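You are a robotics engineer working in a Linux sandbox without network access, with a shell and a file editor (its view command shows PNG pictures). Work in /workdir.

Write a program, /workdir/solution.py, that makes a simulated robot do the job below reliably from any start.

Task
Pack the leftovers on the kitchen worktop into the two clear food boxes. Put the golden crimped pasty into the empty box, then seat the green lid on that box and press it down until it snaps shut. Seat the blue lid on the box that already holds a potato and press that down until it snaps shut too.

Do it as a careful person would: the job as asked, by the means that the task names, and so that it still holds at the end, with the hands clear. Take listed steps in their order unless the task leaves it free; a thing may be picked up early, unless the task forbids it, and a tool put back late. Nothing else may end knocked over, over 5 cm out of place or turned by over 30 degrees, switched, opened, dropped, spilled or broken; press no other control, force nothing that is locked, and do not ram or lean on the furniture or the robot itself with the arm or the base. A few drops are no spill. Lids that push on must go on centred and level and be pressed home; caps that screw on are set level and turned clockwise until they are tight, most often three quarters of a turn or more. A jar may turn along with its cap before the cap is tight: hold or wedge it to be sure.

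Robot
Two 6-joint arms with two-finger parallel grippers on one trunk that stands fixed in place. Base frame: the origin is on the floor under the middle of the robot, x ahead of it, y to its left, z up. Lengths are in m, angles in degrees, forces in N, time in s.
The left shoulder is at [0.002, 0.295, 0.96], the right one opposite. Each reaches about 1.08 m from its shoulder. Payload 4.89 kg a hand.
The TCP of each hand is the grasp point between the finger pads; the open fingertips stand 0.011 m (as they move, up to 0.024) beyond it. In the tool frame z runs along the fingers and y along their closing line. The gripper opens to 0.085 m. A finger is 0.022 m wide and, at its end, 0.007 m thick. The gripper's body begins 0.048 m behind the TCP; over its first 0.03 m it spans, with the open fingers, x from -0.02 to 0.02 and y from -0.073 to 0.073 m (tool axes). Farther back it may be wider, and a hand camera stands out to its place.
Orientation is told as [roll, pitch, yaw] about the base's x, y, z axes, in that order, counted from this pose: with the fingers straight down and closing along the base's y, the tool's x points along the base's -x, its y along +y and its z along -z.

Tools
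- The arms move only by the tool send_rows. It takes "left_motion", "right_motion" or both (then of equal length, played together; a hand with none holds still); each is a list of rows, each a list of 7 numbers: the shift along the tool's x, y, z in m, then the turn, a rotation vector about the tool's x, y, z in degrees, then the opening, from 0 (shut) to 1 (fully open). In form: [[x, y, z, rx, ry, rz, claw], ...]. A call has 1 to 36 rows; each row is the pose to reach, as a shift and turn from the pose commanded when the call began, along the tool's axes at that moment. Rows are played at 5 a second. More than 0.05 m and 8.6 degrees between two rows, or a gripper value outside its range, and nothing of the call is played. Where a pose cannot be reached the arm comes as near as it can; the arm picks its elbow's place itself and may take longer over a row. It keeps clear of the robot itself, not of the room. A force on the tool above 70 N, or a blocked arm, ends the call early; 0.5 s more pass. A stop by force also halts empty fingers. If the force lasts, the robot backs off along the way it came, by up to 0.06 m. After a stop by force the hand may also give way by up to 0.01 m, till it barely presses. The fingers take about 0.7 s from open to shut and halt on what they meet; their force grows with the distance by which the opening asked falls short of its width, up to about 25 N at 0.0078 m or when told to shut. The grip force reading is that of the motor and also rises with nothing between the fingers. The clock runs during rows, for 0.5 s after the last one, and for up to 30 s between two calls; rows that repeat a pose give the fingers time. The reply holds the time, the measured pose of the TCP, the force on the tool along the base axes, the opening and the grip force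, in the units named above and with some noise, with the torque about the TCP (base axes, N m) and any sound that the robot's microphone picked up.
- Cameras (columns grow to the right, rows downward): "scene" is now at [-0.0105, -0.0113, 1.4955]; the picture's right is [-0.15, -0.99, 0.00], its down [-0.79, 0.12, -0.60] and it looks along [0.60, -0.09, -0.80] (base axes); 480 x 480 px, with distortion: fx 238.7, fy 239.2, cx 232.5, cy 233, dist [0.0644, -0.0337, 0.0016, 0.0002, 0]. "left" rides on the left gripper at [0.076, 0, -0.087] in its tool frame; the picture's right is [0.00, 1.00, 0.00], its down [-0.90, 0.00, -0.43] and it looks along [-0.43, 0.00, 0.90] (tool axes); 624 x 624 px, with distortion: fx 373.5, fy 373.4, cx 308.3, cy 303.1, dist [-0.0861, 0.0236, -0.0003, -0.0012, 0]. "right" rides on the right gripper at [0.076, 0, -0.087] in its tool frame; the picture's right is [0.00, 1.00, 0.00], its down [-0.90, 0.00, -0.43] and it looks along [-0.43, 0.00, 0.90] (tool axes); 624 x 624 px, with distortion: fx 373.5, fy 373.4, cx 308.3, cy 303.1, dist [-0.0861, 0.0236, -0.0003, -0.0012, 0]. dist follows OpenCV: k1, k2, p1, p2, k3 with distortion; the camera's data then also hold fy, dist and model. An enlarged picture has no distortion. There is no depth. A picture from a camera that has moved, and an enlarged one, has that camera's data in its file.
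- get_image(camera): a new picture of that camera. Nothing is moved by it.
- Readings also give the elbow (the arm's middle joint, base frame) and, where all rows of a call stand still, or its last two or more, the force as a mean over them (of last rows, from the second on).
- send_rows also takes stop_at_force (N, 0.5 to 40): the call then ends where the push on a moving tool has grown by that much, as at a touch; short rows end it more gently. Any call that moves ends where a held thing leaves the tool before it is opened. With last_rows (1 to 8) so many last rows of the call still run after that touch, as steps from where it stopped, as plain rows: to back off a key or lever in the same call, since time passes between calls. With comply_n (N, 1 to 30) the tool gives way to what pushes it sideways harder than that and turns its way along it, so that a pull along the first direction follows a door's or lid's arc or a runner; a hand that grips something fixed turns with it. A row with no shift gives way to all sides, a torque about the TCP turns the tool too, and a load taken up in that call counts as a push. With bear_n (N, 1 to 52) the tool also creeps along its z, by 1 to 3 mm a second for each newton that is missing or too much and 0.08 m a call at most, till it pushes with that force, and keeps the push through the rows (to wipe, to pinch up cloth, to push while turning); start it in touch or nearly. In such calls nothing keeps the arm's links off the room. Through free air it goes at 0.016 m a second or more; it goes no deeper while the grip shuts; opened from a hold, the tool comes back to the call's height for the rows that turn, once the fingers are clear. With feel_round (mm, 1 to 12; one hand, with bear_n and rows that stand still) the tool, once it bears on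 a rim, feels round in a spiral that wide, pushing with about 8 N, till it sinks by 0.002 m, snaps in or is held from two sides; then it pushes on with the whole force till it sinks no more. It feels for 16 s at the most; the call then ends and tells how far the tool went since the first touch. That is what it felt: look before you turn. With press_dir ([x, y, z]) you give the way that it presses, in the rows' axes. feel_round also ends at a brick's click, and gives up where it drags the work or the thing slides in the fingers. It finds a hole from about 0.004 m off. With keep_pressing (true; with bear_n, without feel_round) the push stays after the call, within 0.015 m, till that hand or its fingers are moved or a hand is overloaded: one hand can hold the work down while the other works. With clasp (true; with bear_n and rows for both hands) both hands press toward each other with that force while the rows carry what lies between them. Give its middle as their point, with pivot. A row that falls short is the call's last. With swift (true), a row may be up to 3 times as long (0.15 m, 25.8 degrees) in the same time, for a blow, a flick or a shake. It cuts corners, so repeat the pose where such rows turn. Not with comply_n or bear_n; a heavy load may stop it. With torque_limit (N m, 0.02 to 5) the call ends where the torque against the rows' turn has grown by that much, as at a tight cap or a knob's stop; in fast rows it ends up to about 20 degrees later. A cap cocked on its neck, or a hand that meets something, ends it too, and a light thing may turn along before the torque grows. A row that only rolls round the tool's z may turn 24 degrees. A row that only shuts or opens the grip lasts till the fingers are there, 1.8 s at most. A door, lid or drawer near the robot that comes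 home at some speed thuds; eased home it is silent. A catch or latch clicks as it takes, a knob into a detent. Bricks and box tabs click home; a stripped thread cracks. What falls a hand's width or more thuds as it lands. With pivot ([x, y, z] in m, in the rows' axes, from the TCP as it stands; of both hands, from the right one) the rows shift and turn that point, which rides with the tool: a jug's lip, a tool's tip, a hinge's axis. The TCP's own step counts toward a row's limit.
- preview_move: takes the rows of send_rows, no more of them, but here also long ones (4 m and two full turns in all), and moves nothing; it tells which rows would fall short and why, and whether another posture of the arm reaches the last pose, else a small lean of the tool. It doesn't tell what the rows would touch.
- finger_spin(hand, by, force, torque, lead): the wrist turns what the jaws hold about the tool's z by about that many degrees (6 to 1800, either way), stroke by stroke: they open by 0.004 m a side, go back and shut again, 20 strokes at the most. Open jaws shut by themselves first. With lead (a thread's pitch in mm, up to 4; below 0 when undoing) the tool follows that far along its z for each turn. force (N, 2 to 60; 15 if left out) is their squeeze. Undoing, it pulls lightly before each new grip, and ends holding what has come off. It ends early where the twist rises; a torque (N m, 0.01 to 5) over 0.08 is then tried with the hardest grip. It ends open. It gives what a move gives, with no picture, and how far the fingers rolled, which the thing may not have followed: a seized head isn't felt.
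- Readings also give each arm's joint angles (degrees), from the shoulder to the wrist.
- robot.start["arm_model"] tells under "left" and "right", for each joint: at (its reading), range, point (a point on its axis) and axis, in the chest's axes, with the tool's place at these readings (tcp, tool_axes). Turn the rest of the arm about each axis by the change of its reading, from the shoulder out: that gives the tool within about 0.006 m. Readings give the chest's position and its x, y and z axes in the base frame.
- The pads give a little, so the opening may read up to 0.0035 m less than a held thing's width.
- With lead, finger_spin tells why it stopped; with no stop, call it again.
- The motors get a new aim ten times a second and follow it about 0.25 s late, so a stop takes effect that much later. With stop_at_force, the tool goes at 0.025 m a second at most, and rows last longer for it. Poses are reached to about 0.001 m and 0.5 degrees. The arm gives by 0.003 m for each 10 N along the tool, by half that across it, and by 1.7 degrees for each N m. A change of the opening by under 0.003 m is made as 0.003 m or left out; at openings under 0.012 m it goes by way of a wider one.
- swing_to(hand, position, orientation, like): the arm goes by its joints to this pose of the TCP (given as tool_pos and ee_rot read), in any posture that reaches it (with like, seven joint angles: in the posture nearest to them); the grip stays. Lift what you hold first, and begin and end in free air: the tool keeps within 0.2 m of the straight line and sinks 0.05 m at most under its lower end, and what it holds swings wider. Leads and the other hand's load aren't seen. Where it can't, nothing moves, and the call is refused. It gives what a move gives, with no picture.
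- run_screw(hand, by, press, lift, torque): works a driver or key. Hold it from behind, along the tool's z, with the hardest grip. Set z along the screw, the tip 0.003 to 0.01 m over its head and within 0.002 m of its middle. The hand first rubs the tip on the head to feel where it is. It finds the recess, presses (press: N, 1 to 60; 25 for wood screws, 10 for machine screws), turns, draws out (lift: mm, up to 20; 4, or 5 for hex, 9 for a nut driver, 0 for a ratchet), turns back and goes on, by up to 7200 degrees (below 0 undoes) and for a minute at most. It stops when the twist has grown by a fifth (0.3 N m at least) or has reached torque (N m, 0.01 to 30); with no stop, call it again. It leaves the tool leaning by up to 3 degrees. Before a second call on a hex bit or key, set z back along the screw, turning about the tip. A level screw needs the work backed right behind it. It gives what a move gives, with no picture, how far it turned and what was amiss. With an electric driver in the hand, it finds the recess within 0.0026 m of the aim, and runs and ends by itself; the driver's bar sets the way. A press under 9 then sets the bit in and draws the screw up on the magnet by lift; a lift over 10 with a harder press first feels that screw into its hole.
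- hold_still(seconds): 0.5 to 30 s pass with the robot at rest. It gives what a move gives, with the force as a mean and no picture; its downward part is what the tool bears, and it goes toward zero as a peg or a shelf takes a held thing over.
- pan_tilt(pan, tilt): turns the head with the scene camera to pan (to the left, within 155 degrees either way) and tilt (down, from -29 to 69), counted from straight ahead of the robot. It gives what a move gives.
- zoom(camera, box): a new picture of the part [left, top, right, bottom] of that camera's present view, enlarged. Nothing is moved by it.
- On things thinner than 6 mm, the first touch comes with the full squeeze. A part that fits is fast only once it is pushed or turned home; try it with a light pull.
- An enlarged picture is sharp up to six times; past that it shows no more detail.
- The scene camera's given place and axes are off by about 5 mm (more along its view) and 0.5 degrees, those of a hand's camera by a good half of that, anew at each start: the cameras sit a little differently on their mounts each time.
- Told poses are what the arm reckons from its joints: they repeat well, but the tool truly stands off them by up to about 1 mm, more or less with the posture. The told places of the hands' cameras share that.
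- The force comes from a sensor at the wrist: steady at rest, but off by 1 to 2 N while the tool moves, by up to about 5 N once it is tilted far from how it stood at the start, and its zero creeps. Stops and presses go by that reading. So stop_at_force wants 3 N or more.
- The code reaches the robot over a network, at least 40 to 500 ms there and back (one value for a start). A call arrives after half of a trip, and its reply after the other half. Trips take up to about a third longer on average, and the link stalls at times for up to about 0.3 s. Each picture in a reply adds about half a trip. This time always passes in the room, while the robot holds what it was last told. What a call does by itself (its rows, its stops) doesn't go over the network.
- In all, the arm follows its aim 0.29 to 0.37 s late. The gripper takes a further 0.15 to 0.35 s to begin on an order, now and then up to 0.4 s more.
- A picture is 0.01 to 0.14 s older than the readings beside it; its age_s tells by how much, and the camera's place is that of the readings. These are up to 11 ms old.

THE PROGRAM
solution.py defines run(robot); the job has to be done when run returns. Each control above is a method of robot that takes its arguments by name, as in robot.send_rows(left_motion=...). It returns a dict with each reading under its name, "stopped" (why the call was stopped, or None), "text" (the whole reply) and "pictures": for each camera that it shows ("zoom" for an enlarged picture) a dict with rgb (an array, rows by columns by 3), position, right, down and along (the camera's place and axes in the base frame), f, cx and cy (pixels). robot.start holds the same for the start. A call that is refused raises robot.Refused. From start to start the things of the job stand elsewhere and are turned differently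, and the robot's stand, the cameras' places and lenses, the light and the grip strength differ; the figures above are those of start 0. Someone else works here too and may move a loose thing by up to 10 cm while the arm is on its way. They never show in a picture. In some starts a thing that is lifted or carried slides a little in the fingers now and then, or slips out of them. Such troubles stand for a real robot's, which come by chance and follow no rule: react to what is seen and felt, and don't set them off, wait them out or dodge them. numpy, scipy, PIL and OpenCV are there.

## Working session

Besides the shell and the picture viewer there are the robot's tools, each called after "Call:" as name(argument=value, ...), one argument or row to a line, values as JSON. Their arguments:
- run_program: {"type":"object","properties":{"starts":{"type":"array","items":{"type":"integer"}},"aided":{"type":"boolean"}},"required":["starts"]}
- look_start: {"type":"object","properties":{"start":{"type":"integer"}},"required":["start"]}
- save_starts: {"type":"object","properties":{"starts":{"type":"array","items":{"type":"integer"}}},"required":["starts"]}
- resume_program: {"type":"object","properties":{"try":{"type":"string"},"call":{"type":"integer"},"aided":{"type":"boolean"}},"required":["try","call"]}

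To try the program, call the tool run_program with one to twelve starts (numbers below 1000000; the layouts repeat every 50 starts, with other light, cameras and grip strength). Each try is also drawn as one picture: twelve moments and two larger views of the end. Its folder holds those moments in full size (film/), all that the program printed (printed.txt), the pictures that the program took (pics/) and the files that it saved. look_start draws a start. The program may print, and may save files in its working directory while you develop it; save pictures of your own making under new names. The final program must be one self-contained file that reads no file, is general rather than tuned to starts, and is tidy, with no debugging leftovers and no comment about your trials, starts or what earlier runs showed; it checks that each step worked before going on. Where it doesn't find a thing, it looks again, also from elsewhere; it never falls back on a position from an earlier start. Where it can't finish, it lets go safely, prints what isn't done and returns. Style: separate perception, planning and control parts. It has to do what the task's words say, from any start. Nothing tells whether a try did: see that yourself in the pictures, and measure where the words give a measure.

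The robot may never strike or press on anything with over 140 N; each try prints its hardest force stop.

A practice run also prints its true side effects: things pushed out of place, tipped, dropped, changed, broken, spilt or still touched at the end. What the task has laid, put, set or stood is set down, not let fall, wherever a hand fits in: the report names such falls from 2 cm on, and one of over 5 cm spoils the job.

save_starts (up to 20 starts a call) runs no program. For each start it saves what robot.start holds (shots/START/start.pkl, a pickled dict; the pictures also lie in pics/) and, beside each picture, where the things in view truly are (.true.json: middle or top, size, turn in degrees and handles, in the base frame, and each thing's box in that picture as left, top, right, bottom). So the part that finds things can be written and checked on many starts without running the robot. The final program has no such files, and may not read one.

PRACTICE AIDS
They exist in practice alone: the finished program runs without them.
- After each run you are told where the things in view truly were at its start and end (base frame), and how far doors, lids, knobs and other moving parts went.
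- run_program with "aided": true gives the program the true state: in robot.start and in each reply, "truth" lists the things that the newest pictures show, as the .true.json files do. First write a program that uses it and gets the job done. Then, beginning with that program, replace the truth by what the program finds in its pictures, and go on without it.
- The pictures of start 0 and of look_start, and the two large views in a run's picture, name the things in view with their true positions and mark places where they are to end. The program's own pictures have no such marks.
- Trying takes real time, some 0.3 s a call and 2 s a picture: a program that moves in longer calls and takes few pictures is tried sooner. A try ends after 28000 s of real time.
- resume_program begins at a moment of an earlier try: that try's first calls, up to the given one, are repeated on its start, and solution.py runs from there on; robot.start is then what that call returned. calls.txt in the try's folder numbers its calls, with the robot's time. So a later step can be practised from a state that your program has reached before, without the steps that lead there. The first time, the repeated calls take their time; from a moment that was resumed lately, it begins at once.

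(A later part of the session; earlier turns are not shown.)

```bash
cd /workdir && cat src/e_job.py
```

```text
class Eyes:
    """Takes the pictures, and keeps what is known of the hand cameras' mounts."""

    HEAD_TILES = [(left, 0.31, 0.35) for left in (0.02, 0.325, 0.63)]
    HAND_TILES = [(left, top, 0.52) for left, top in product((0.0, 0.48), repeat=2)]

    def __init__(self, robot):
        self.robot = robot
        self.mounts = {}

    def view(self, camera):
        picture = self.robot.get_image(camera=camera)["pictures"][camera]
        return View.of(picture, self.mounts.get(camera, np.eye(4)))

    def calibrate(self, arm, spot):
        views = []
        for pose in calibration_viewpoints(arm.model, spot):
            arm.travel(pose)
            views.append(self.view(arm.side))
        self.mounts[arm.side] = mount_correction(views)

    def panorama(self, camera, pan):
        """All the worktop within reach, pieced together from enlarged pictures."""
        if camera == "scene":
            self.robot.pan_tilt(pan=pan, tilt=42)
        size = len(self.robot.start["pictures"][camera]["rgb"])
        views = []
        for left, top, side in self.HEAD_TILES if camera == "scene" else self.HAND_TILES:
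            box = [int(size * edge) for edge in (left, top, left + side, top + side)]
            views.append(View.of(self.robot.zoom(camera=camera, box=box)["pictures"]["zoom"]))
        return Overhead(views, (0.72, 0.01 * pan, WORKTOP + 0.02), (0.52, 0.65), 0.0015)

    def close_up(self, arm, centre, hidden=()):
        view = self.view(arm.side)
        for body in (*apply(arm.pose, finger_solids(arm.gap)), *hidden):
            view.hide(body)
        return Overhead([view], centre, 0.18, 0.0005)


class Load(NamedTuple):
    thing: Thing
    hold: np.ndarray    # the tool's pose in its frame
    refuge: np.ndarray  # where it can be set down


class Packer:
    """The steps of the job. One arm works at a time while the other rests."""

    PATIENCE = 30
    PRESS_LIMIT = 52.0
    PASTY_GRIP = 4.0  # enough to carry it, too little to dent it
    SEAT_OFFSETS = (0.0, 0.0, 0.0015, -0.0015, 0.0, 0.003, -0.003)  # lengthwise, tried in turn

    def __init__(self, robot):
        self.troubles = (Setback, robot.Refused)
        self.arms = {side: Arm(robot, side) for side in ("left", "right")}
        self.models = {side: arm.model for side, arm in self.arms.items()}
        self.arm = self.arms["right"]
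        self.eyes = Eyes(robot)
        self.places = {}  # where each thing was last seen
        self.homes = {}   # where it belongs while it lies on the worktop
        self.worktop = None
        self.load = None
        self.interrupted = False
        self.aims = {lid: cycle(self.SEAT_OFFSETS) for lid in LIDS}

    # ---- taking turns

    def park(self, arm):
        rest = arm.model.rest_pose()
        if self.places and not arm.raised:
            arm.travel(arm.model.above(hub_of(self.places)))
            arm.travel(rest)
        elif arm.distance_to(rest) > 0.01:
            arm.move(rest)

    def use(self, side):
        """Make this the working arm."""
        if self.arm.side != side:
            self.park(self.arm)
        self.arm = self.arms[side]
        if self.arm.raised:
            self.arm.travel(self.arm.model.above(hub_of(self.places)))
        if side not in self.eyes.mounts:
            self.eyes.calibrate(self.arm, hub_of(self.places))

    def transfer(self, thing, box):
        return plan_transfer(self.models, thing, box, self.places, self.arm.side)

    def choose_arm(self, thing, box):
        transfer = self.transfer(thing, box)
        upright = shift(*self.places[thing][:3, 3]) @ FINGERS_DOWN
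        nearest = max(self.models, key=lambda side: self.models[side].posture(upright).spare)
        self.use(transfer.side or nearest)

    # ---- looking

    def survey(self, *things):
        """Sight things from afar, from further places as long as one of them is doubtful."""
        for arm in self.arms.values():
            self.park(arm)
        best = dict.fromkeys(things, NOTHING)
        for camera, pan in (("scene", 0), ("left", 0), ("right", 0), ("scene", 30), ("scene", -30)):
            doubtful = [thing for thing in things if best[thing].support < 0.76]
            if not doubtful:
                break
            overhead = self.eyes.panorama(camera, pan)
            for thing in doubtful:
                sighting = recognise(overhead, thing, thing.rests[:1], self.places)
                best[thing] = best_of([best[thing], sighting])
            if camera == "scene" and pan == 0 and not self.places:
                self.worktop = BareWorktop(overhead, {thing: best[thing].pose for thing in things})
        return best

    def likely_places(self, thing):
        """Where to look for a thing, in turn: at its last place and round about that, where it
        seems to be from afar, and where the boxes would hide it."""
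        last = self.places[thing]
        yield last
        for angle in (0, 120, 240):
            yield levelled(last) @ turn(z=angle) @ shift(y=0.05)
        sighting = self.survey(thing)[thing]
        if sighting.support > 0.5:
            yield sighting.pose
        for box in BOXES:
            yield shift(x=0.1) @ at_height(self.places[box], 0.0) @ thing.rests[0]

    def note(self, thing, place):
        """A box that has gone farther than a shove sends it was put there, and belongs there."""
        if thing in BOXES and (thing not in self.homes or apart(place, self.places[thing]) > 0.042):
            self.homes[thing] = place
        self.places[thing] = place

    def look_at(self, thing, place):
        target = levelled(place @ shift(z=thing.widest))
        self.use(self.arm.side)
        self.arm.travel(viewpoint(self.arm.model, target))
        if self.arm.opening < FULL_OPENING:
            self.arm.grip(FULL_OPENING)
        return self.eyes.close_up(self.arm, target[:3, 3])

    def inspect(self, thing):
        """Measure a thing from close above, following it if it has been moved."""
        for expected in self.likely_places(thing):
            for _ in range(3):
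                overhead = self.look_at(thing, expected)
                sighting = recognise(overhead, thing, thing.rests, self.places)
                if not sighting.convincing:
                    break
                if sighting.visible > 0.9 or apart(sighting.pose, expected) < 0.003:
                    self.note(thing, sighting.pose)
                    return overhead
                expected = sighting.pose
        raise Setback(f"the {thing.name} is not to be found", gravity=10)

    def check_unmoved(self, thing):
        """Make sure from just above that a thing still lies where it was measured."""
        place = self.places[thing]
        overhead = self.eyes.close_up(self.arm, apply(place, (0.0, 0.0, thing.widest)))
        sighting = fit_outline(overhead, thing, place)
        astray = sighting.agreement < 0.3 or apart(sighting.pose, place) > 0.006
        if astray and sighting.visible > 0.6:
            raise Setback(f"the {thing.name} has been moved")

    def check_load(self):
        """Make sure that the load still lies in the fingers as it was gripped; return its pose."""
        arm, (thing, hold, _) = self.arm, self.load
        if not arm.holding:
            raise Setback(f"the {thing.name} has slipped out")
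        expected = arm.pose @ np.linalg.inv(hold)
        overhead = self.eyes.close_up(arm, apply(expected, (0.0, 0.0, thing.widest)))
        pinched = apply(hold, (0.0, 0.0, fingertip_reach(arm.gap) - 0.002))
        play, limit = (HELD_ACROSS, 0.01) if thing is PASTY else (HELD_BY_THE_RIM, 0.006)
        sighting = fit_outline(overhead, thing, expected, play, pinched)
        slide = relative(expected, sighting.pose)
        if sighting.convincing and max(abs(slide[0, 3]), 0.0005 * tilt_of(slide)) > limit:
            self.load = self.load._replace(hold=relative(sighting.pose, arm.pose))
            raise Setback(f"the {thing.name} has slid in the fingers")
        return expected

    def pasty_in_box(self):
        """The pasty's pose if it is in its box, else None."""
        sighting = recognise(self.inspect(PASTY_BOX), PASTY, PASTY.rests, self.places)
        overhang = outside_box(apply(sighting.pose, PASTY.solid), self.places[PASTY_BOX]).max()
        return sighting.pose if sighting.support > 0.55 and overhang < 0.008 else None

    # ---- carrying

    def pick_up(self, thing, box):
        """Measure a thing and lift it in a hold that suits its box."""
        for _ in range(8):
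            self.inspect(thing)
            place, transfer = self.places[thing], self.transfer(thing, box)
            if thing not in self.homes or lies_flat(thing, place):
                self.homes[thing] = place
            home = laid_flat(thing, place, self.homes[thing])
            if transfer.side == self.arm.side:
                self.lift(thing, transfer.grasp, home)
                return
            if transfer.side:
                self.use(transfer.side)
            elif thing in LIDS and overturned(place):
                self.turn_over(thing)
            elif thing in LIDS and not lies_flat(thing, place):
                spot, carry = plan_laying(self.models, thing, home, self.places, self.arm.side)
                self.move_lid(thing, spot, carry)
            else:
                self.shift_free(thing, box)
        raise Setback(f"the {thing.name} cannot be gripped where it lies", gravity=10)

    def lift(self, thing, grasp, refuge):
        """Grip a thing, raise it, and bring it level if it lay aslant."""
        arm, place = self.arm, self.places[thing]
        if thing is PASTY:
            self.grip_pasty(grasp)
        elif overturned(place):
            self.grip_tab(thing, grasp)
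        else:
            self.grip_rim(thing, grasp)
        self.load = Load(thing, relative(place, at_height(grasp, arm.pose[2, 3])), refuge)
        arm.rise()
        if slanted(place):
            level = laid_flat(thing, place, place) @ self.load.hold
            over = shift(*arm.pose[:3, 3] - level[:3, 3]) @ level
            arm.travel(arm.model.drawn_in(at_height(over, TRAVEL_HEIGHT)), step=0.01)
        if not arm.holding:
            raise Setback(f"the {thing.name} did not come along")
        for model in self.models.values():
            model.snags.clear()

    def move_lid(self, lid, spot, carry):
        """Lay a lid down at a spot where it is easier to handle."""
        if not carry.side:
            raise Setback(f"the {lid.name} cannot be moved from where it lies", gravity=10)
        self.use(carry.side)
        self.lift(lid, carry.grasp, spot)
        self.set_down()

    def shift_free(self, thing, box):
        stroke = plan_stroke(self.models, thing, box, self.places, self.worktop, self.arm.side)
        if not stroke.side:
            raise Setback(f"the {thing.name} can neither be gripped nor shifted", gravity=10)
        self.use(stroke.side)
        arm, ahead = self.arm, stroke.way / np.linalg.norm(stroke.way)
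        self.touch_down(thing, stroke.start, stroke.opening, stroke.opening,
                        on_ground=thing in LIDS)
        arm.feel(shift(*stroke.way + 0.01 * ahead) @ arm.pose, step=0.003, force=6.0)
        arm.move(shift(*-0.005 * ahead) @ arm.pose)
        arm.rise()
        self.places[thing] = shift(*stroke.way) @ self.places[thing]

    def turn_over(self, lid):
        """Right a lid that lies on its back, if there is room for that where it lies."""
        turning = plan_turn(self.models, lid, self.places, self.worktop, 0.01)
        if not turning.side:
            spot, carry = plan_clearing(self.models, lid, self.places, self.worktop, self.arm.side)
            self.move_lid(lid, spot, carry)
            return
        self.use(turning.side)
        self.grip_tab(lid, turning.grasp)
        tools = self.places[lid] @ turning_over(lid, turning.hold, 25) @ turning.hold
        self.arm.move(*tools)
        self.arm.grip(0.005, 0.01, 0.015)
        self.arm.move(tools[-1] @ shift(z=-0.07), step=0.004)

    def touch_down(self, thing, grasp, opening, width, on_ground):
        """Come down on a grasp. Where there is firm ground under it, feel for that and stand so
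        that the fingers just clear it as they close to the width."""
        arm, place = self.arm, self.places[thing]
        up = np.array([0.0, 0.0, 1.0]) if thing is PASTY else np.sign(place[2, 2]) * place[:3, 2]
        contact = grasp @ shift(z=on_ground * (fingertip_reach(width) - fingertip_reach(opening)))
        arm.opening = opening
        arm.travel(arm.model.drawn_in(shift(*(HOVER + 0.015) * up) @ contact))
        if lies_flat(thing, place):
            self.check_unmoved(thing)
        if not arm.feel(shift(*HOVER * up) @ contact):
            arm.feel(shift(*-(0.008 if on_ground else 0.0005) * up) @ contact)
        error = (arm.pose - contact)[:3, 3] @ up
        if not -0.005 < error < 0.002:
            for model in self.models.values():
                model.snags.append(fingertips(grasp))
            raise Setback("the fingers did not come down where they should", gravity=3)
        arm.settle(shift(*(error + 0.0005) * up) @ grasp)

    def grip_pasty(self, grasp):
        arm = self.arm
        on_its_foot = self.places[PASTY][2, 3] < WORKTOP + 0.005
        self.touch_down(PASTY, grasp, FULL_OPENING, PASTY_WIDTH, on_its_foot)
        arm.grip(0.081, 0.0775, 0.074)
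        for opening in PASTY_WIDTH - np.arange(0.001, 0.009, 0.001):
            arm.grip(opening + 0.004)  # the fingers make no step of less than 3 mm
            arm.grip(opening)
            if arm.reading("grasp_force") >= self.PASTY_GRIP:
                return
        raise Setback("the fingers missed the pasty")

    def grip_tab(self, lid, grasp):
        self.touch_down(lid, grasp, 0.022, 0.0, on_ground=False)
        self.arm.grip(*np.linspace(0.018, 0.0, 5))
        if not self.arm.holding:
            raise Setback("the fingers missed the lid's tab", gravity=3)

    def grip_rim(self, lid, grasp):
        self.touch_down(lid, grasp, RIM_OPENING, LID_RIM_WIDTH, backed(lid, grasp, self.places))
        self.arm.grip(*np.linspace(RIM_OPENING, 0.0, 10)[1:])
        if abs(self.arm.gap - LID_RIM_WIDTH) > 0.002:
            raise Setback("the fingers missed the lid's rim")

    def bring_over(self, box):
        """Carry the load to its box, look at both once more, and return the seat."""
        arm, load = self.arm, self.load
        for _ in range(4):
            expected = self.places[box]
            cost, seat = best_seat(arm.model, load.thing, load.hold, box, self.places)
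            if np.isinf(cost):
                break
            peek = arm.model.drawn_in(peek_pose(load.thing, seat, load.hold))
            arm.travel(peek, height=peek[2, 3])
            carried = apply(self.check_load(), load.thing.solid)
            overhead = self.eyes.close_up(arm, apply(expected, (0.0, 0.0, BOX_HEIGHT)), [carried])
            sighting = fit_outline(overhead, box, expected)
            if sighting.glimpsed and apart(sighting.pose, expected) < 0.005:
                return seat
            if not sighting.convincing:
                sighting = recognise_box(overhead, box, self.places)
            if not sighting.convincing:
                break
            if apart(sighting.pose, expected) < 0.002:
                return seat
            self.note(box, sighting.pose)
        raise Setback(f"the {box.name} is no longer where it was")

    def release(self):
        """Open just enough to let go, and draw the fingers up."""
        arm = self.arm
        if self.load:
            lying = arm.pose @ np.linalg.inv(self.load.hold)
            rest = min(self.load.thing.rests, key=lambda rest: abs(rest[2, 3] - lying[2, 3]))
            self.places[self.load.thing] = at_height(levelled(lying), rest[2, 3])
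        self.load = None
        if arm.gap < RIM_OPENING:
            arm.grip(*arm.gap + np.array([0.004, 0.008, 0.012]))
        else:
            arm.grip(*[arm.gap + 0.003] * 5)
        if arm.pose[2, 3] < TRAVEL_HEIGHT - HOVER:
            arm.rise()

    def set_down(self):
        """Lay what is still held on the worktop, and free the fingers."""
        arm, load = self.arm, self.load
        if load and arm.holding:
            tool = load.refuge @ load.hold
            if apart(arm.pose, tool) > 0.005:
                arm.travel(shift(z=HOVER) @ tool)
            arm.feel(tool)
        self.release()

    # ---- the steps

    def find_things(self):
        sightings = self.survey(PASTY, *BOXES, *LIDS)
        for thing, sighting in sightings.items():
            if sighting.support < 0.5:
                raise Setback(f"the {thing.name} is not to be seen", gravity=10)
        self.places = {thing: sighting.pose for thing, sighting in sightings.items()}
        for model in self.models.values():
            model.worktop = self.worktop

    def bed_pasty(self):
        """If the pasty is in its box, see to it that it lies low enough for the lid; else False."""
        for _ in range(5):
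            pasty = self.pasty_in_box()
            if pasty is None or not on_edge(pasty):
                return pasty is not None
            arm = self.arm
            start, way = plan_toppling(arm.model, pasty, self.places[PASTY_BOX], arm.pose)
            arm.grip(0.0)
            arm.travel(shift(z=HOVER) @ start)
            arm.feel(start)
            arm.feel(arm.model.drawn_in(shift(*way) @ arm.pose), step=0.003)
            arm.rise()
        raise Setback("the pasty stands on edge in its box", gravity=10)

    def pack_pasty(self):
        """The fingers do not fit into the box beside the pasty, so they go down to its rim."""
        self.choose_arm(PASTY, PASTY_BOX)
        if self.bed_pasty():
            return
        self.pick_up(PASTY, PASTY_BOX)
        arm = self.arm
        seat = self.bring_over(PASTY_BOX)
        carried = arm.pose @ np.linalg.inv(self.load.hold)
        over = shift(*seat[:2, 3] - carried[:2, 3]) @ arm.pose
        tips = apply(over, finger_solids(arm.gap)[0])[:, 2].min()
        at_rim = shift(z=WORKTOP + BOX_HEIGHT - tips) @ over
        arm.move(over, shift(z=0.012) @ at_rim, step=0.005)
        arm.feel(shift(z=-0.002) @ at_rim)
        if arm.height_over(at_rim) > 0.006:
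            raise Setback("the pasty does not go into the box")
        self.release()
        if not self.bed_pasty():
            raise Setback("the pasty is not in the box")

    def seat_lid(self, lid, box):
        """Hook the held side over the rim, nudge the box square with it, and lower it level."""
        arm, hold = self.arm, self.load.hold
        seat = self.bring_over(box) @ shift(x=next(self.aims[lid]))
        pose = partial(hooked, seat, hold)
        arm.move(pose(0.0, 0.0, -0.022), step=0.015)
        arm.settle(pose(0.008, 9.0, -0.012))
        if arm.feel(pose(0.008, 9.0, 0.003)):
            raise Setback(f"the {lid.name} caught on the rim")
        arm.move(pose(-0.005, 9.0, 0.003), pose(-0.0042, 9.0, 0.003), pose(-0.0042, 8.0, 0.007),
                 pose(-0.0042, 3.0, 0.007), step=0.002)
        self.check_load()
        seated = seat @ shift(y=-0.0042 * np.sign(hold[1, 3])) @ hold
        arm.move(shift(z=0.002) @ seated, step=0.002)
        arm.feel(shift(z=-0.004) @ seated)
        if abs(arm.height_over(seated)) > 0.002:
            raise Setback(f"the {lid.name} does not lie on the box")
        self.release()

    def press_lid(self, lid):
        self.inspect(lid)
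        arm = self.arm
        middle = at_height(levelled(self.places[lid]), WORKTOP + LID_SEAT - LID_RECESS)
        press = plan_poke(arm.model, middle, arm.pose)
        arm.grip(0.0)
        arm.travel(shift(z=0.015) @ press)
        if not arm.feel(shift(z=-0.005) @ press) or arm.height_over(press) > 0.002:
            raise Setback(f"the {lid.name} is not seated")
        arm.press(self.PRESS_LIMIT)
        arm.move(shift(z=HOVER) @ press, step=0.005)
        if not arm.snapped:
            raise Setback(f"the {lid.name} did not snap")

    def close_box(self, lid, box):
        self.choose_arm(lid, box)
        if outside_box(self.places[lid][None, :3, 3], self.places[box])[0] > LID_HALF[1]:
            self.inspect(box)
        self.pick_up(lid, box)
        self.arm.snapped = False
        self.seat_lid(lid, box)
        self.press_lid(lid)

    def put_back(self, lid, box):
        """Draw a shut box back by its lid's rim if the work has shoved it aside."""
        for _ in range(4):
            self.note(box, at_height(self.places[lid], WORKTOP))
            place, home = self.places[box], self.homes[box]
            if apart(place, home) < 0.015 and abs(box.turned(place, home)) < 12.0:
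                return
            self.inspect(lid)
            way = shift(*home[:3, 3]) @ turn(z=box.turned(place, home)) @ shift(*-place[:3, 3])
            slide = plan_slide(self.models, lid, way, self.places, self.arm.side)
            if not slide.side:
                break
            if slide.side == self.arm.side and apart(self.places[lid], place) < 0.003:
                self.grip_rim(lid, slide.grasp)
                self.arm.feel(way @ self.arm.pose, step=0.003, force=6.0)
                self.release()
                self.inspect(lid)
            self.use(slide.side)
        raise Setback(f"the {box.name} is out of place")

    def withdraw(self):
        self.park(self.arm)

    def attempt(self, step):
        """Do a step, beginning it anew after each setback; True once it has worked."""
        patience = self.PATIENCE
        while patience > 0:
            try:
                if self.interrupted:
                    self.set_down()
                    self.interrupted = False
                step()
                return True
            except self.troubles as trouble:
                print("Setback:", trouble)
                self.interrupted = True
                patience -= trouble.gravity if isinstance(trouble, Setback) else 3
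        return False


def run(robot):
    packer = Packer(robot)
    steps = [("find the things", packer.find_things),
             ("put the pasty into the empty box", packer.pack_pasty)]
    steps += [(f"shut the {box.name} with the {lid.name}", partial(packer.close_box, lid, box))
              for lid, box in zip(LIDS, BOXES)]
    steps += [(f"leave the {box.name} in its place", partial(packer.put_back, lid, box))
              for lid, box in zip(LIDS, BOXES)]
    while steps and packer.attempt(steps[0][1]):
        steps.pop(0)
    if not packer.attempt(packer.withdraw):
        steps.append(("take the hands clear", packer.withdraw))
    for name, _ in steps:
        print("Not done:", name)
```

```bash
cd /workdir && ls runs/056_start13/ runs/056_start13/pics runs/056_start13/film; cat dev/e15.py dev/resume.py; cat runs/056_start13/calls.txt | tail -40 | cut -c1-200
```

```text
runs/056_start13/:
calls.txt
film
film.png
meta.json
pics
printed.txt
solution.py
trace.txt

runs/056_start13/film:
00_0s.png
01_14s.png
02_37s.png
03_50s.png
04_87s.png
05_98s.png
06_126s.png
07_141s.png
08_171s.png
09_194s.png
10_230s.png
11_250s.png

runs/056_start13/pics:
080_right.json
080_right.png
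091_right.json
091_right.png
101_right.json
101_right.png
119_right.json
119_right.png
def run(robot):
    global R
    R=Recorder(resumed(robot,13)); p=Packer(R)
    P,p.eyes.mounts=pickle.load(open('/workdir/dev/s15.pkl','rb'))
    p.places={k:P[k.name] for k in (PASTY,*BOXES,*LIDS)}
    try: _say('bed',p.bed_pasty())
    except Setback as e: _say(e)
# ---- dev: fill in what a resumed start lacks
import pickle
def resumed(robot, start):
    s=pickle.load(open('/workdir/shots/%d/start.pkl'%(start%50),'rb'))
    for k in s:
        if k not in robot.start or (k=='pictures' and not robot.start[k]): robot.start[k]=s[k]
    return robot
53 136.3 s send_rows
54 138.6 s send_rows
55 141.2 s send_rows
56 143.4 s send_rows
57 151.7 s send_rows
58 153.1 s send_rows
59 155.0 s send_rows
60 156.7 s send_rows
61 156.9 s get_image
62 162.6 s send_rows
63 167.1 s send_rows
64 171.4 s send_rows
65 175.2 s send_rows
66 177.3 s send_rows
67 181.6 s send_rows
68 183.9 s send_rows
69 184.1 s get_image
70 189.4 s send_rows
71 193.7 s send_rows
72 198.2 s send_rows
73 202.9 s send_rows
74 205.9 s send_rows
75 210.1 s send_rows
76 212.4 s send_rows
77 212.6 s get_image
78 218.1 s send_rows
79 222.4 s send_rows
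80 226.7 s send_rows
81 228.5 s send_rows
82 230.3 s send_rows
83 232.1 s send_rows
84 234.3 s send_rows
85 235.9 s send_rows
86 237.6 s send_rows
87 239.2 s send_rows
88 240.8 s send_rows
89 242.9 s send_rows
90 247.2 s send_rows
91 249.6 s send_rows
92 249.9 s get_image
```

```bash
cd /workdir && python3 -c "
from PIL import Image
import glob
fs=sorted(glob.glob('runs/056_start13/pics/*.png'))
im=Image.new('RGB',(1248,1248))
for i,f in enumerate(fs): im.paste(Image.open(f),((i%2)*624,(i//2)*624))
im.save('/tmp/m.png')"
```

```text
(no output)
```

View /tmp/m.png

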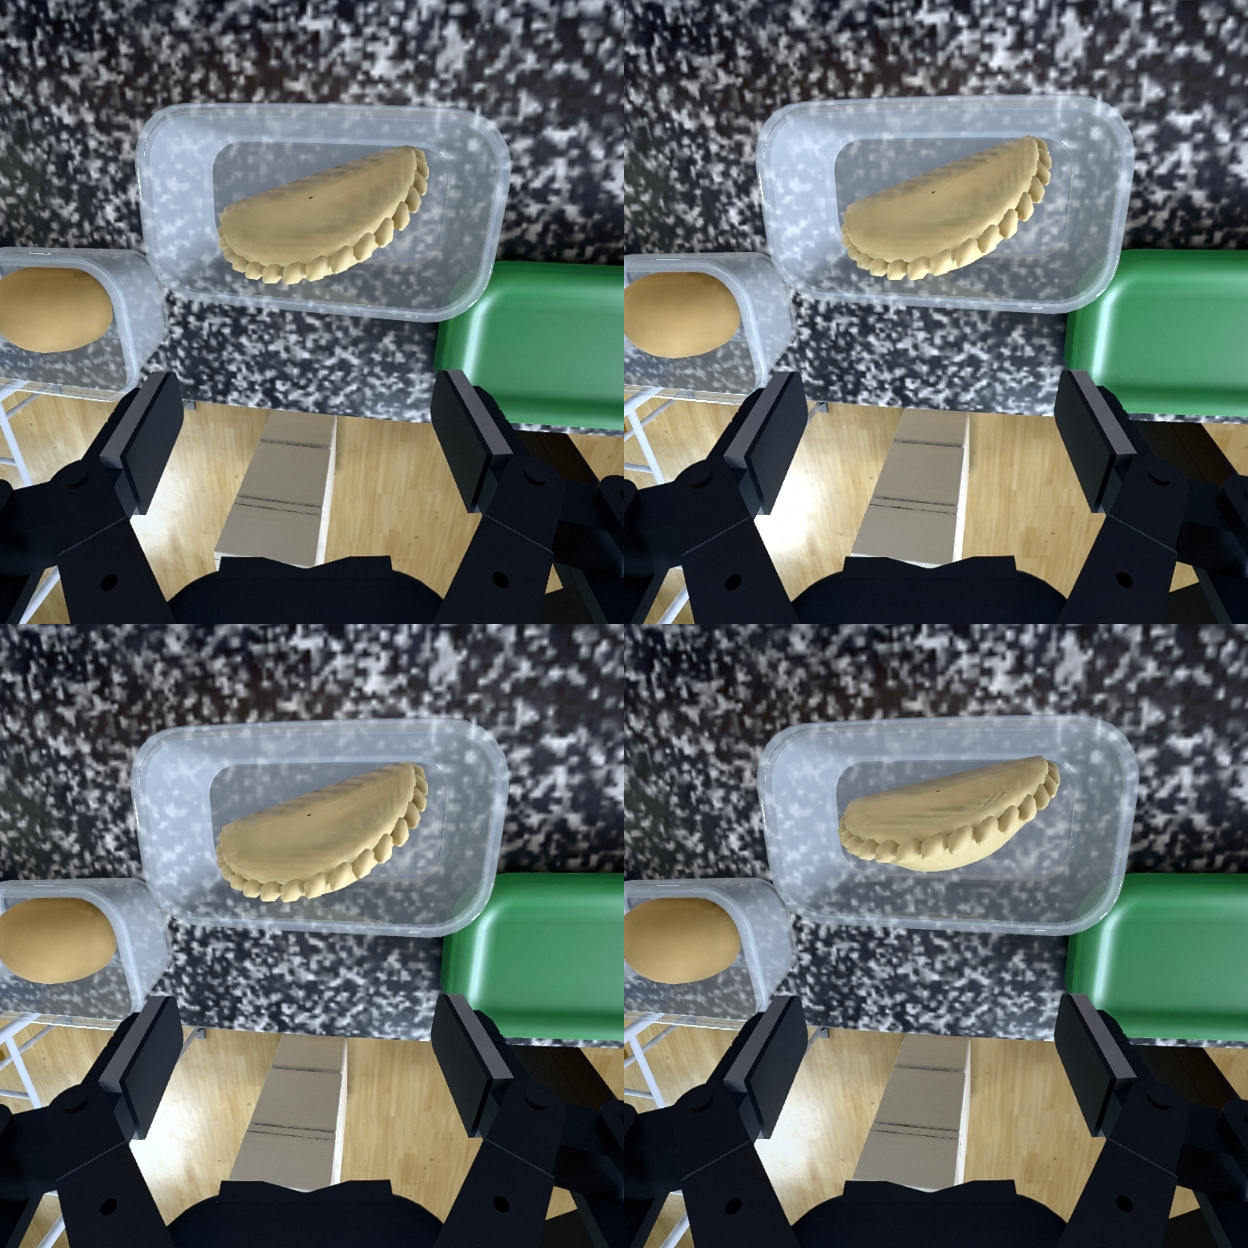

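```bash
cd /workdir && cat dev/ed.py dev/build.sh dev/rec.py dev/trace.py dev/quiet.py dev/cap.py dev/e14.py; ls dev; cat dev/t35.py 2>/dev/null
```

```text
A='/workdir/src/a_head.py'; V='/workdir/src/b1_view.py'; B='/workdir/src/b2_plan.py'; C='/workdir/src/c_plan.py'; D='/workdir/src/d_arm.py'; E='/workdir/src/e_job.py'
def sub(path, old, new, n=1):
    s=open(path).read()
    assert s.count(old)==n, (path, old, s.count(old))
    open(path,'w').write(s.replace(old,new))
def between(path, a, b, new):
    s=open(path).read(); i=s.index(a); j=s.index(b,i)
    open(path,'w').write(s[:i]+new+s[j:])
#!/bin/sh
# usage: build.sh [dev files...]   (no arguments: the final program)
cd /workdir
cat src/*.py "$@" > solution.py
# ---- dev harness: records pictures' meta data and truth
import json, time
class Recorder:
    def __init__(s, robot):
        s._r=robot; s.start=robot.start; s.Refused=robot.Refused; s.meta=[]; s.tag=''; s.last=robot.start; s.truth=robot.start.get('truth',[]); s.n=0
    def __getattr__(s, name):
        f=getattr(s._r,name)
        def call(**kw):
            r=f(**kw); s.n+=1
            if 'left_tool_pos' in r: s.last=r
            if r.get('truth') and r.get('pictures'): s.truth=r['truth']
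            for k in r:
                if 'leant' in k or k=='heard' or 'out of reach' in k: print('  [%d]'%s.n,k,r[k])
            if r.get('stopped') and 'as much as' not in r['stopped']: print('  [%d] STOP'%s.n,r['stopped'][:90])
            for c in r.get('pictures',{}):
                cam=kw.get('camera',c)
                s.meta.append(dict(tag=s.tag,call=s.n,cam=cam,kind=c,truth=[t for t in r.get('truth',[]) if t['name'] in('pasty','lid','food box')],
                    reading={k:v for k,v in s.last.items() if k.startswith(cam+'_')}))
                json.dump(s.meta,open('meta.json','w'))
            return r
        return call
def true_pose(t):
    z={'pasty':t['centre'][2]-0.0175,'food box':0.93,'lid':t['centre'][2]+0.0085}[t['name']]
    return shift(t['centre'][0],t['centre'][1],z)@turn(z=t['yaw'])


# ---- dev tracing
def _p(pose): return '[%.4f %.4f %.4f y%.1f t%.1f]'%(*pose[:3,3],yaw_of(pose),tilt_of(pose))
def _rel(a,b):
    r=relative(a,b); return '(%.1f %.1f %.1f mm; %.1f %.1f %.1f deg)'%(*(r[:3,3]*1e3),*rotation_vector(r))
def _wrap(cls,name,after):
    f=getattr(cls,name)
    def g(self,*a,**k):
        r=f(self,*a,**k); after(self,r,*a); return r
    setattr(cls,name,g)
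def _say(*a):
    with open('trace.txt','a') as f: print('[%d]'%R.n,*a,file=f)
def _st(a): return 'z %.4f gap %.4f g %.1f F %s'%(a.pose[2,3],a.gap,a.reading('grasp_force'),a.reading('wrist_force'))
def _dw(a,goal): return np.round((a.pose[:3,3]-goal[:3,3])*1e3,1)
_wrap(Arm,'feel',lambda s,r,goal,*a:_say('feel',r,_dw(s,goal),_st(s)))
_wrap(Arm,'grip',lambda s,r,*a:_say('grip %.4f'%a[-1],_st(s)))
_wrap(Arm,'settle',lambda s,r,goal:_say('settle',_dw(s,goal),_st(s)))
_wrap(Arm,'press',lambda s,r,*a:_say('press',r,_st(s)))
def _truth(thing,pose):
    n={'clear':'food box','golden':'pasty'}.get(thing.colour,'lid')
    ts=[t for t in R.truth if t['name']==n]
    if not ts: return ''
    t=min(ts,key=lambda t:np.linalg.norm(np.array(t['centre'][:2])-pose[:2,3]))
    return 'TRUE %s y%s t%s %s'%(t['centre'],t.get('yaw'),t.get('tilt'),t.get('foot_top_z'))
_rec=recognise
def recognise(o,thing,*a):
    s=_rec(o,thing,*a); _say('see',thing.name,'%.2f/%.2f'%(s.support,s.visible),_p(s.pose),_truth(thing,s.pose)); return s
_fit=fit_outline
import sys
def fit_outline(*a,**k):
    s=_fit(*a,**k); who=sys._getframe(1).f_code.co_name
    if not who.startswith('<') and who not in('search','recognise','fit_slanted'):
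        thing=[x for x in a if isinstance(x,Thing)][0]; pose=[x for x in a if isinstance(x,np.ndarray) and x.shape==(4,4)][0]
        _say(who,thing.name,'%.2f/%.2f'%(s.support,s.visible),_rel(pose,s.pose),_p(s.pose),_truth(thing,s.pose))
    return s
_run=run
_print=print
def print(*a,**k):
    _print(*a,**k)
    if 'file' not in k: _say('PRINT',*a)
for _n in('pack_pasty','shift_free','pick_up','seat_lid','press_lid','set_down','turn_over','put_back'):
    _wrap(Packer,_n,lambda s,r,*a,_n=_n:_say('DONE',_n,s.arm.side,'lean %.0f'%lean_of(s.arm.pose)))
def run(robot):
    global R
    R=Recorder(robot)
    try: _run(R)
    except Setback as e: print('SETBACK',e)
    for t in R.truth:
        if t['name'] in('pasty','lid','food box'): _say('END',t['name'],t['centre'],t.get('yaw'),t.get('tilt'),t.get('foot_top_z'))
def print(*a,**k):
    if 'file' in k: _print(*a,**k)
    else:
        _say('PRINT',*a)
        if a[0]=='Not done:' or 'leant' in str(a): _print(*a)
# ---- dev: cap on simulated time
class TimeUp(BaseException): pass
_send0=Arm._send
def _send1(self,*a,**k):
    if self.reply.get('t',0)>CAP: raise TimeUp()
    return _send0(self,*a,**k)
Arm._send=_send1
_run3=run
def run(robot):
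    try: _run3(robot)
    except TimeUp: _print('TIME UP'); _say('TIME UP')
CAP=800
# ---- dev: the first push ignores the clutter
class Free:
    def crowding(s,p,r): return 0.0
_ps=plan_stroke; FIRST=[1]
def plan_stroke(m,t,b,p,w,k):
    if FIRST and p[PASTY][1,3]>.1: FIRST.pop(); w=Free()
    s=_ps(m,t,b,p,w,k); _say('STROKE',s.side,s.cost,s.opening,s.way); return s
base.py
build.sh
calib.pkl
cap.py
e1.py
e10.py
e11.py
e12.py
e13.py
e14.py
e15.py
e2.py
e3.py
e4.py
e5.py
e6.py
e7.py
e8.py
e9.py
ed.py
grips.py
inhand.pkl
lay.py
load.py
mk15.py
montage.py
pic.py
quiet.py
rec.py
resume.py
s15.pkl
sum.sh
t1.py
t10.py
t11.py
t12.py
t13.py
t14.py
t15.py
t16.py
t17.py
t18.py
t2.py
t20.py
t21.py
t22.py
t23.py
t24.py
t25.py
t26.py
t27.py
t28.py
t29.py
t3.py
t30.py
t31.py
t32.py
t33.py
t34.py
t4.py
t5.py
t6.py
t7.py
t8.py
t9.py
tr.sh
trace.py
unused.py
util.py
```

```bash
cd /workdir && cat dev/load.py dev/t32.py dev/pic.py dev/mk15.py; grep -l "see pasty.*t[5-9][0-9] \|see pasty.*t1[0-4][0-9] " runs/*/trace.txt; grep -h "see pasty" runs/0[3-5]*/trace.txt | grep -E "TRUE.* t([4-9][0-9]|1[0-6][0-9])" | head -30
```

```text
import sys,json,glob,os,pickle
import numpy as np, cv2
sys.path.insert(0,'/workdir/dev')
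from util import load_pic
from montage import montage
np.set_printoptions(precision=2,suppress=True,linewidth=160)
for f in sorted(glob.glob('/workdir/src/[a-c]*.py')): exec(compile(open(f).read(),f,'exec'))
def true_pose(t):
    z={'pasty':t['centre'][2]-0.0175,'food box':0.93,'lid':t['centre'][2]+0.0085}[t['name']]
    return shift(t['centre'][0],t['centre'][1],z)@turn(z=t['yaw'])
def run_pics(d):
    M=json.load(open(d+'/meta.json')); F=[f for f in sorted(glob.glob(d+'/pics/*.png'),key=lambda f:int(os.path.basename(f).split('_')[0])) if not os.path.basename(f).startswith('000')]
    assert len(M)==len(F),(d,len(M),len(F))
    for m,f in zip(M,F): m['file']=f
    return M
def err(p,t,period=180):
    r=relative(t,p); return '(%5.1f %5.1f %5.1f)'%(r[0,3]*1e3,r[1,3]*1e3,(yaw_of(r)+period/2)%period-period/2)
def draw(o,items,im=None):
    im=np.clip(o.rgb*170,0,255).astype(np.uint8).copy() if im is None else im
    for kind,pose in items:
        px=o.project(apply(pose,silhouette(o,kind,pose,100)[0]))
        for u,v in px: cv2.circle(im,(int(round(u)),int(round(v))),1,(255,0,0),-1)
    return im
def tool_of(m):
    r=m['reading']; c=m['cam']; p=shift(*r[c+'_tool_pos']); p[:3,:3]=Rotation.from_euler('xyz',r[c+'_ee_rot'],degrees=True).as_matrix(); return p@FINGERS_DOWN, r[c+'_finger_gap']
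def mounts(M):
    return {c:mount_correction([View.of(load_pic(m['file'])) for m in [m for m in M if m['kind']==c][:4]]) for c in('left','right') if any(m['kind']==c for m in M)}
def rel(a,b):
    r=relative(a,b); return '(%.1f %.1f %.1f mm; %.1f %.1f %.1f deg)'%(*(r[:3,3]*1e3),*rotation_vector(r))
def grid(ims,n,out='view/m.png'):
    ims=list(ims); ims+=[ims[0]*0]*(-len(ims)%n); cv2.imwrite(out,np.vstack([np.hstack(ims[i:i+n]) for i in range(0,len(ims),n)])[:,:,::-1])
from lay import *
import collections
def leaning(box,side,ang,lengthwise):
    # lid leaning on the box's side
    F=box@turn(z=side); half=BOX_HALF[1] if side%180==0 else BOX_HALF[0]
    L=turn(x=-ang)@turn(z=90*lengthwise)     # low toward +y of F
    c=apply(L,LID_SOLID); L=shift(z=-c[:,2].min())@L
    # underside plane (z=-0.017) passes through the rim
    n=L[:3,2]; p=apply(L,(0,0,-0.015)); y=p[1]-(BOX_HEIGHT-p[2])*n[2]/n[1]
    return F@shift(y=half-y)@L
if __name__=='__main__':
  N=collections.Counter(); K=collections.Counter(); S=collections.Counter()
  for s in range(35):
    ms,P,R,st=layout(s)
    if len(P)<5: continue
    for lid,box in zip(LIDS,BOXES):
        Q=dict(P); Q[PASTY]=P[PASTY_BOX]
        if lid is BLUE_LID: Q[GREEN_LID]=P[PASTY_BOX]@shift(z=LID_SEAT)
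        for side in (0,90,180,270):
            for ang,lw in ((38,0),(48,0),(65,0),(22,1)):
                p=leaning(P[box],side,ang,lw)
                if relative(R,p)[0,3]<-.06: continue
                other=POTATO_BOX if box is PASTY_BOX else PASTY_BOX
                if outside_box(apply(p,LID_SOLID),P[other]).min()<0: continue
                Q[lid]=p; t=plan_transfer(ms,lid,box,Q,'left'); key=(lid.colour,ang,lw); N[key]+=1; K[key]+=np.isfinite(t.cost)
                if np.isinf(t.cost) and 'plan_laying' in globals(): S[key]+=np.isfinite(plan_laying(ms,lid,P[lid],Q,'left')[1].cost)
  for k in N: print(k,N[k],K[k],S[k])
import json,glob,cv2,sys,numpy as np
def pic(run,call):
    m=json.load(open(f'/workdir/runs/{run}/meta.json')); fs=sorted([f for f in glob.glob(f'/workdir/runs/{run}/pics/*.png') if '/000_' not in f],key=lambda f:int(f.split('/')[-1].split('_')[0]))
    i=[x['call'] for x in m].index(int(call)); return cv2.resize(cv2.imread(fs[i]),(420,420))
I=[pic(*a.split(':')) for a in sys.argv[1:]]; I+=[I[0]*0]*(-len(I)%3)
cv2.imwrite('/tmp/m.png',np.vstack([np.hstack(I[i:i+3]) for i in range(0,len(I),3)]))
from lay import *
ms,P,R,st=layout(13); mt=mounts(run_pics('/workdir/runs/055_start13'))
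pickle.dump(({k.name:v for k,v in P.items()},mt),open('/workdir/dev/s15.pkl','wb')); print(mt.keys())
runs/034_start6/trace.txt
runs/035_start8/trace.txt
runs/035_start9/trace.txt
runs/036_start9/trace.txt
runs/037_start8/trace.txt
runs/038_start6/trace.txt
runs/055_start13/trace.txt
runs/056_start13/trace.txt
[80] see pasty 0.58/1.00 [0.7332 0.0174 0.9300 y50.5 t0.0] TRUE [0.731, 0.032, 0.964] y48.0 t57 [0.914, 1.014]
[86] see pasty 0.66/1.00 [0.7622 0.0234 0.9300 y-169.9 t0.0] TRUE [0.731, 0.032, 0.964] y48.0 t57 [0.914, 1.014]
[90] see pasty 0.74/1.00 [0.7527 0.0200 0.9300 y58.1 t0.0] TRUE [0.731, 0.032, 0.964] y48.0 t57 [0.914, 1.014]
[94] see pasty 0.49/1.00 [0.5179 0.1806 0.9300 y66.2 t0.0] TRUE [0.731, 0.032, 0.964] y48.0 t57 [0.914, 1.014]
[98] see pasty 0.49/1.00 [0.7635 -0.2025 0.9300 y104.5 t0.0] TRUE [0.731, 0.032, 0.964] y48.0 t57 [0.914, 1.014]
[102] see pasty 0.68/1.00 [0.7595 0.0241 0.9300 y-170.5 t0.0] TRUE [0.731, 0.032, 0.964] y48.0 t57 [0.914, 1.014]
[105] see pasty 0.48/1.00 [0.7300 0.0203 0.9470 y50.8 t0.0] TRUE [0.731, 0.032, 0.964] y48.0 t57 [0.914, 1.014]
[111] see pasty 0.66/1.00 [0.7620 0.0232 0.9300 y-170.2 t0.0] TRUE [0.731, 0.032, 0.964] y48.0 t57 [0.914, 1.014]
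[115] see pasty 0.67/1.00 [0.7539 0.0210 0.9300 y58.2 t0.0] TRUE [0.731, 0.032, 0.964] y48.0 t57 [0.914, 1.014]
[119] see pasty 0.48/1.00 [0.5179 0.1806 0.9300 y66.7 t0.0] TRUE [0.731, 0.032, 0.964] y48.0 t57 [0.914, 1.014]
[123] see pasty 0.56/1.00 [0.7121 0.3910 0.9300 y54.4 t0.0] TRUE [0.731, 0.032, 0.964] y48.0 t57 [0.914, 1.014]
[127] see pasty 0.68/1.00 [0.7594 0.0239 0.9300 y-170.1 t0.0] TRUE [0.731, 0.032, 0.964] y48.0 t57 [0.914, 1.014]
[130] see pasty 0.42/1.00 [0.7296 0.0422 0.9300 y46.8 t0.0] TRUE [0.731, 0.032, 0.964] y48.0 t57 [0.914, 1.014]
[136] see pasty 0.66/1.00 [0.7618 0.0233 0.9300 y-170.4 t0.0] TRUE [0.731, 0.032, 0.964] y48.0 t57 [0.914, 1.014]
[140] see pasty 0.65/1.00 [0.7539 0.0211 0.9300 y58.1 t0.0] TRUE [0.731, 0.032, 0.964] y48.0 t57 [0.914, 1.014]
[144] see pasty 0.51/0.52 [0.2064 0.1806 0.9300 y100.4 t0.0] TRUE [0.731, 0.032, 0.964] y48.0 t57 [0.914, 1.014]
[148] see pasty 0.56/1.00 [0.7113 0.3908 0.9300 y56.9 t0.0] TRUE [0.731, 0.032, 0.964] y48.0 t57 [0.914, 1.014]
[152] see pasty 0.68/1.00 [0.7595 0.0242 0.9300 y-170.9 t0.0] TRUE [0.731, 0.032, 0.964] y48.0 t57 [0.914, 1.014]
[155] see pasty 0.41/1.00 [0.7317 0.0400 0.9470 y46.9 t0.0] TRUE [0.731, 0.032, 0.964] y48.0 t57 [0.914, 1.014]
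[161] see pasty 0.66/1.00 [0.7621 0.0233 0.9300 y-170.7 t0.0] TRUE [0.731, 0.032, 0.964] y48.0 t57 [0.914, 1.014]
[165] see pasty 0.62/1.00 [0.7544 0.0217 0.9300 y57.7 t0.0] TRUE [0.731, 0.032, 0.964] y48.0 t57 [0.914, 1.014]
[169] see pasty 0.50/1.00 [0.5179 0.1804 0.9300 y66.2 t0.0] TRUE [0.731, 0.032, 0.964] y48.0 t57 [0.914, 1.014]
[173] see pasty 0.50/1.00 [0.7637 -0.2025 0.9300 y104.2 t0.0] TRUE [0.731, 0.032, 0.964] y48.0 t57 [0.914, 1.014]
[177] see pasty 0.68/1.00 [0.7596 0.0240 0.9300 y-170.2 t0.0] TRUE [0.731, 0.032, 0.964] y48.0 t57 [0.914, 1.014]
[184] see pasty 0.42/1.00 [0.7293 0.0420 0.9300 y46.8 t0.0] TRUE [0.731, 0.032, 0.964] y48.0 t57 [0.914, 1.014]
[190] see pasty 0.67/1.00 [0.7619 0.0235 0.9300 y-171.0 t0.0] TRUE [0.731, 0.032, 0.964] y48.0 t57 [0.914, 1.014]
[194] see pasty 0.65/1.00 [0.7536 0.0208 0.9300 y58.0 t0.0] TRUE [0.731, 0.032, 0.964] y48.0 t57 [0.914, 1.014]
[198] see pasty 0.50/1.00 [0.5182 0.1808 0.9300 y65.0 t0.0] TRUE [0.731, 0.032, 0.964] y48.0 t57 [0.914, 1.014]
[202] see pasty 0.50/1.00 [0.7658 0.0241 0.9300 y61.9 t0.0] TRUE [0.731, 0.032, 0.964] y48.0 t57 [0.914, 1.014]
[206] see pasty 0.68/1.00 [0.7596 0.0239 0.9300 y-170.0 t0.0] TRUE [0.731, 0.032, 0.964] y48.0 t57 [0.914, 1.014]
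```

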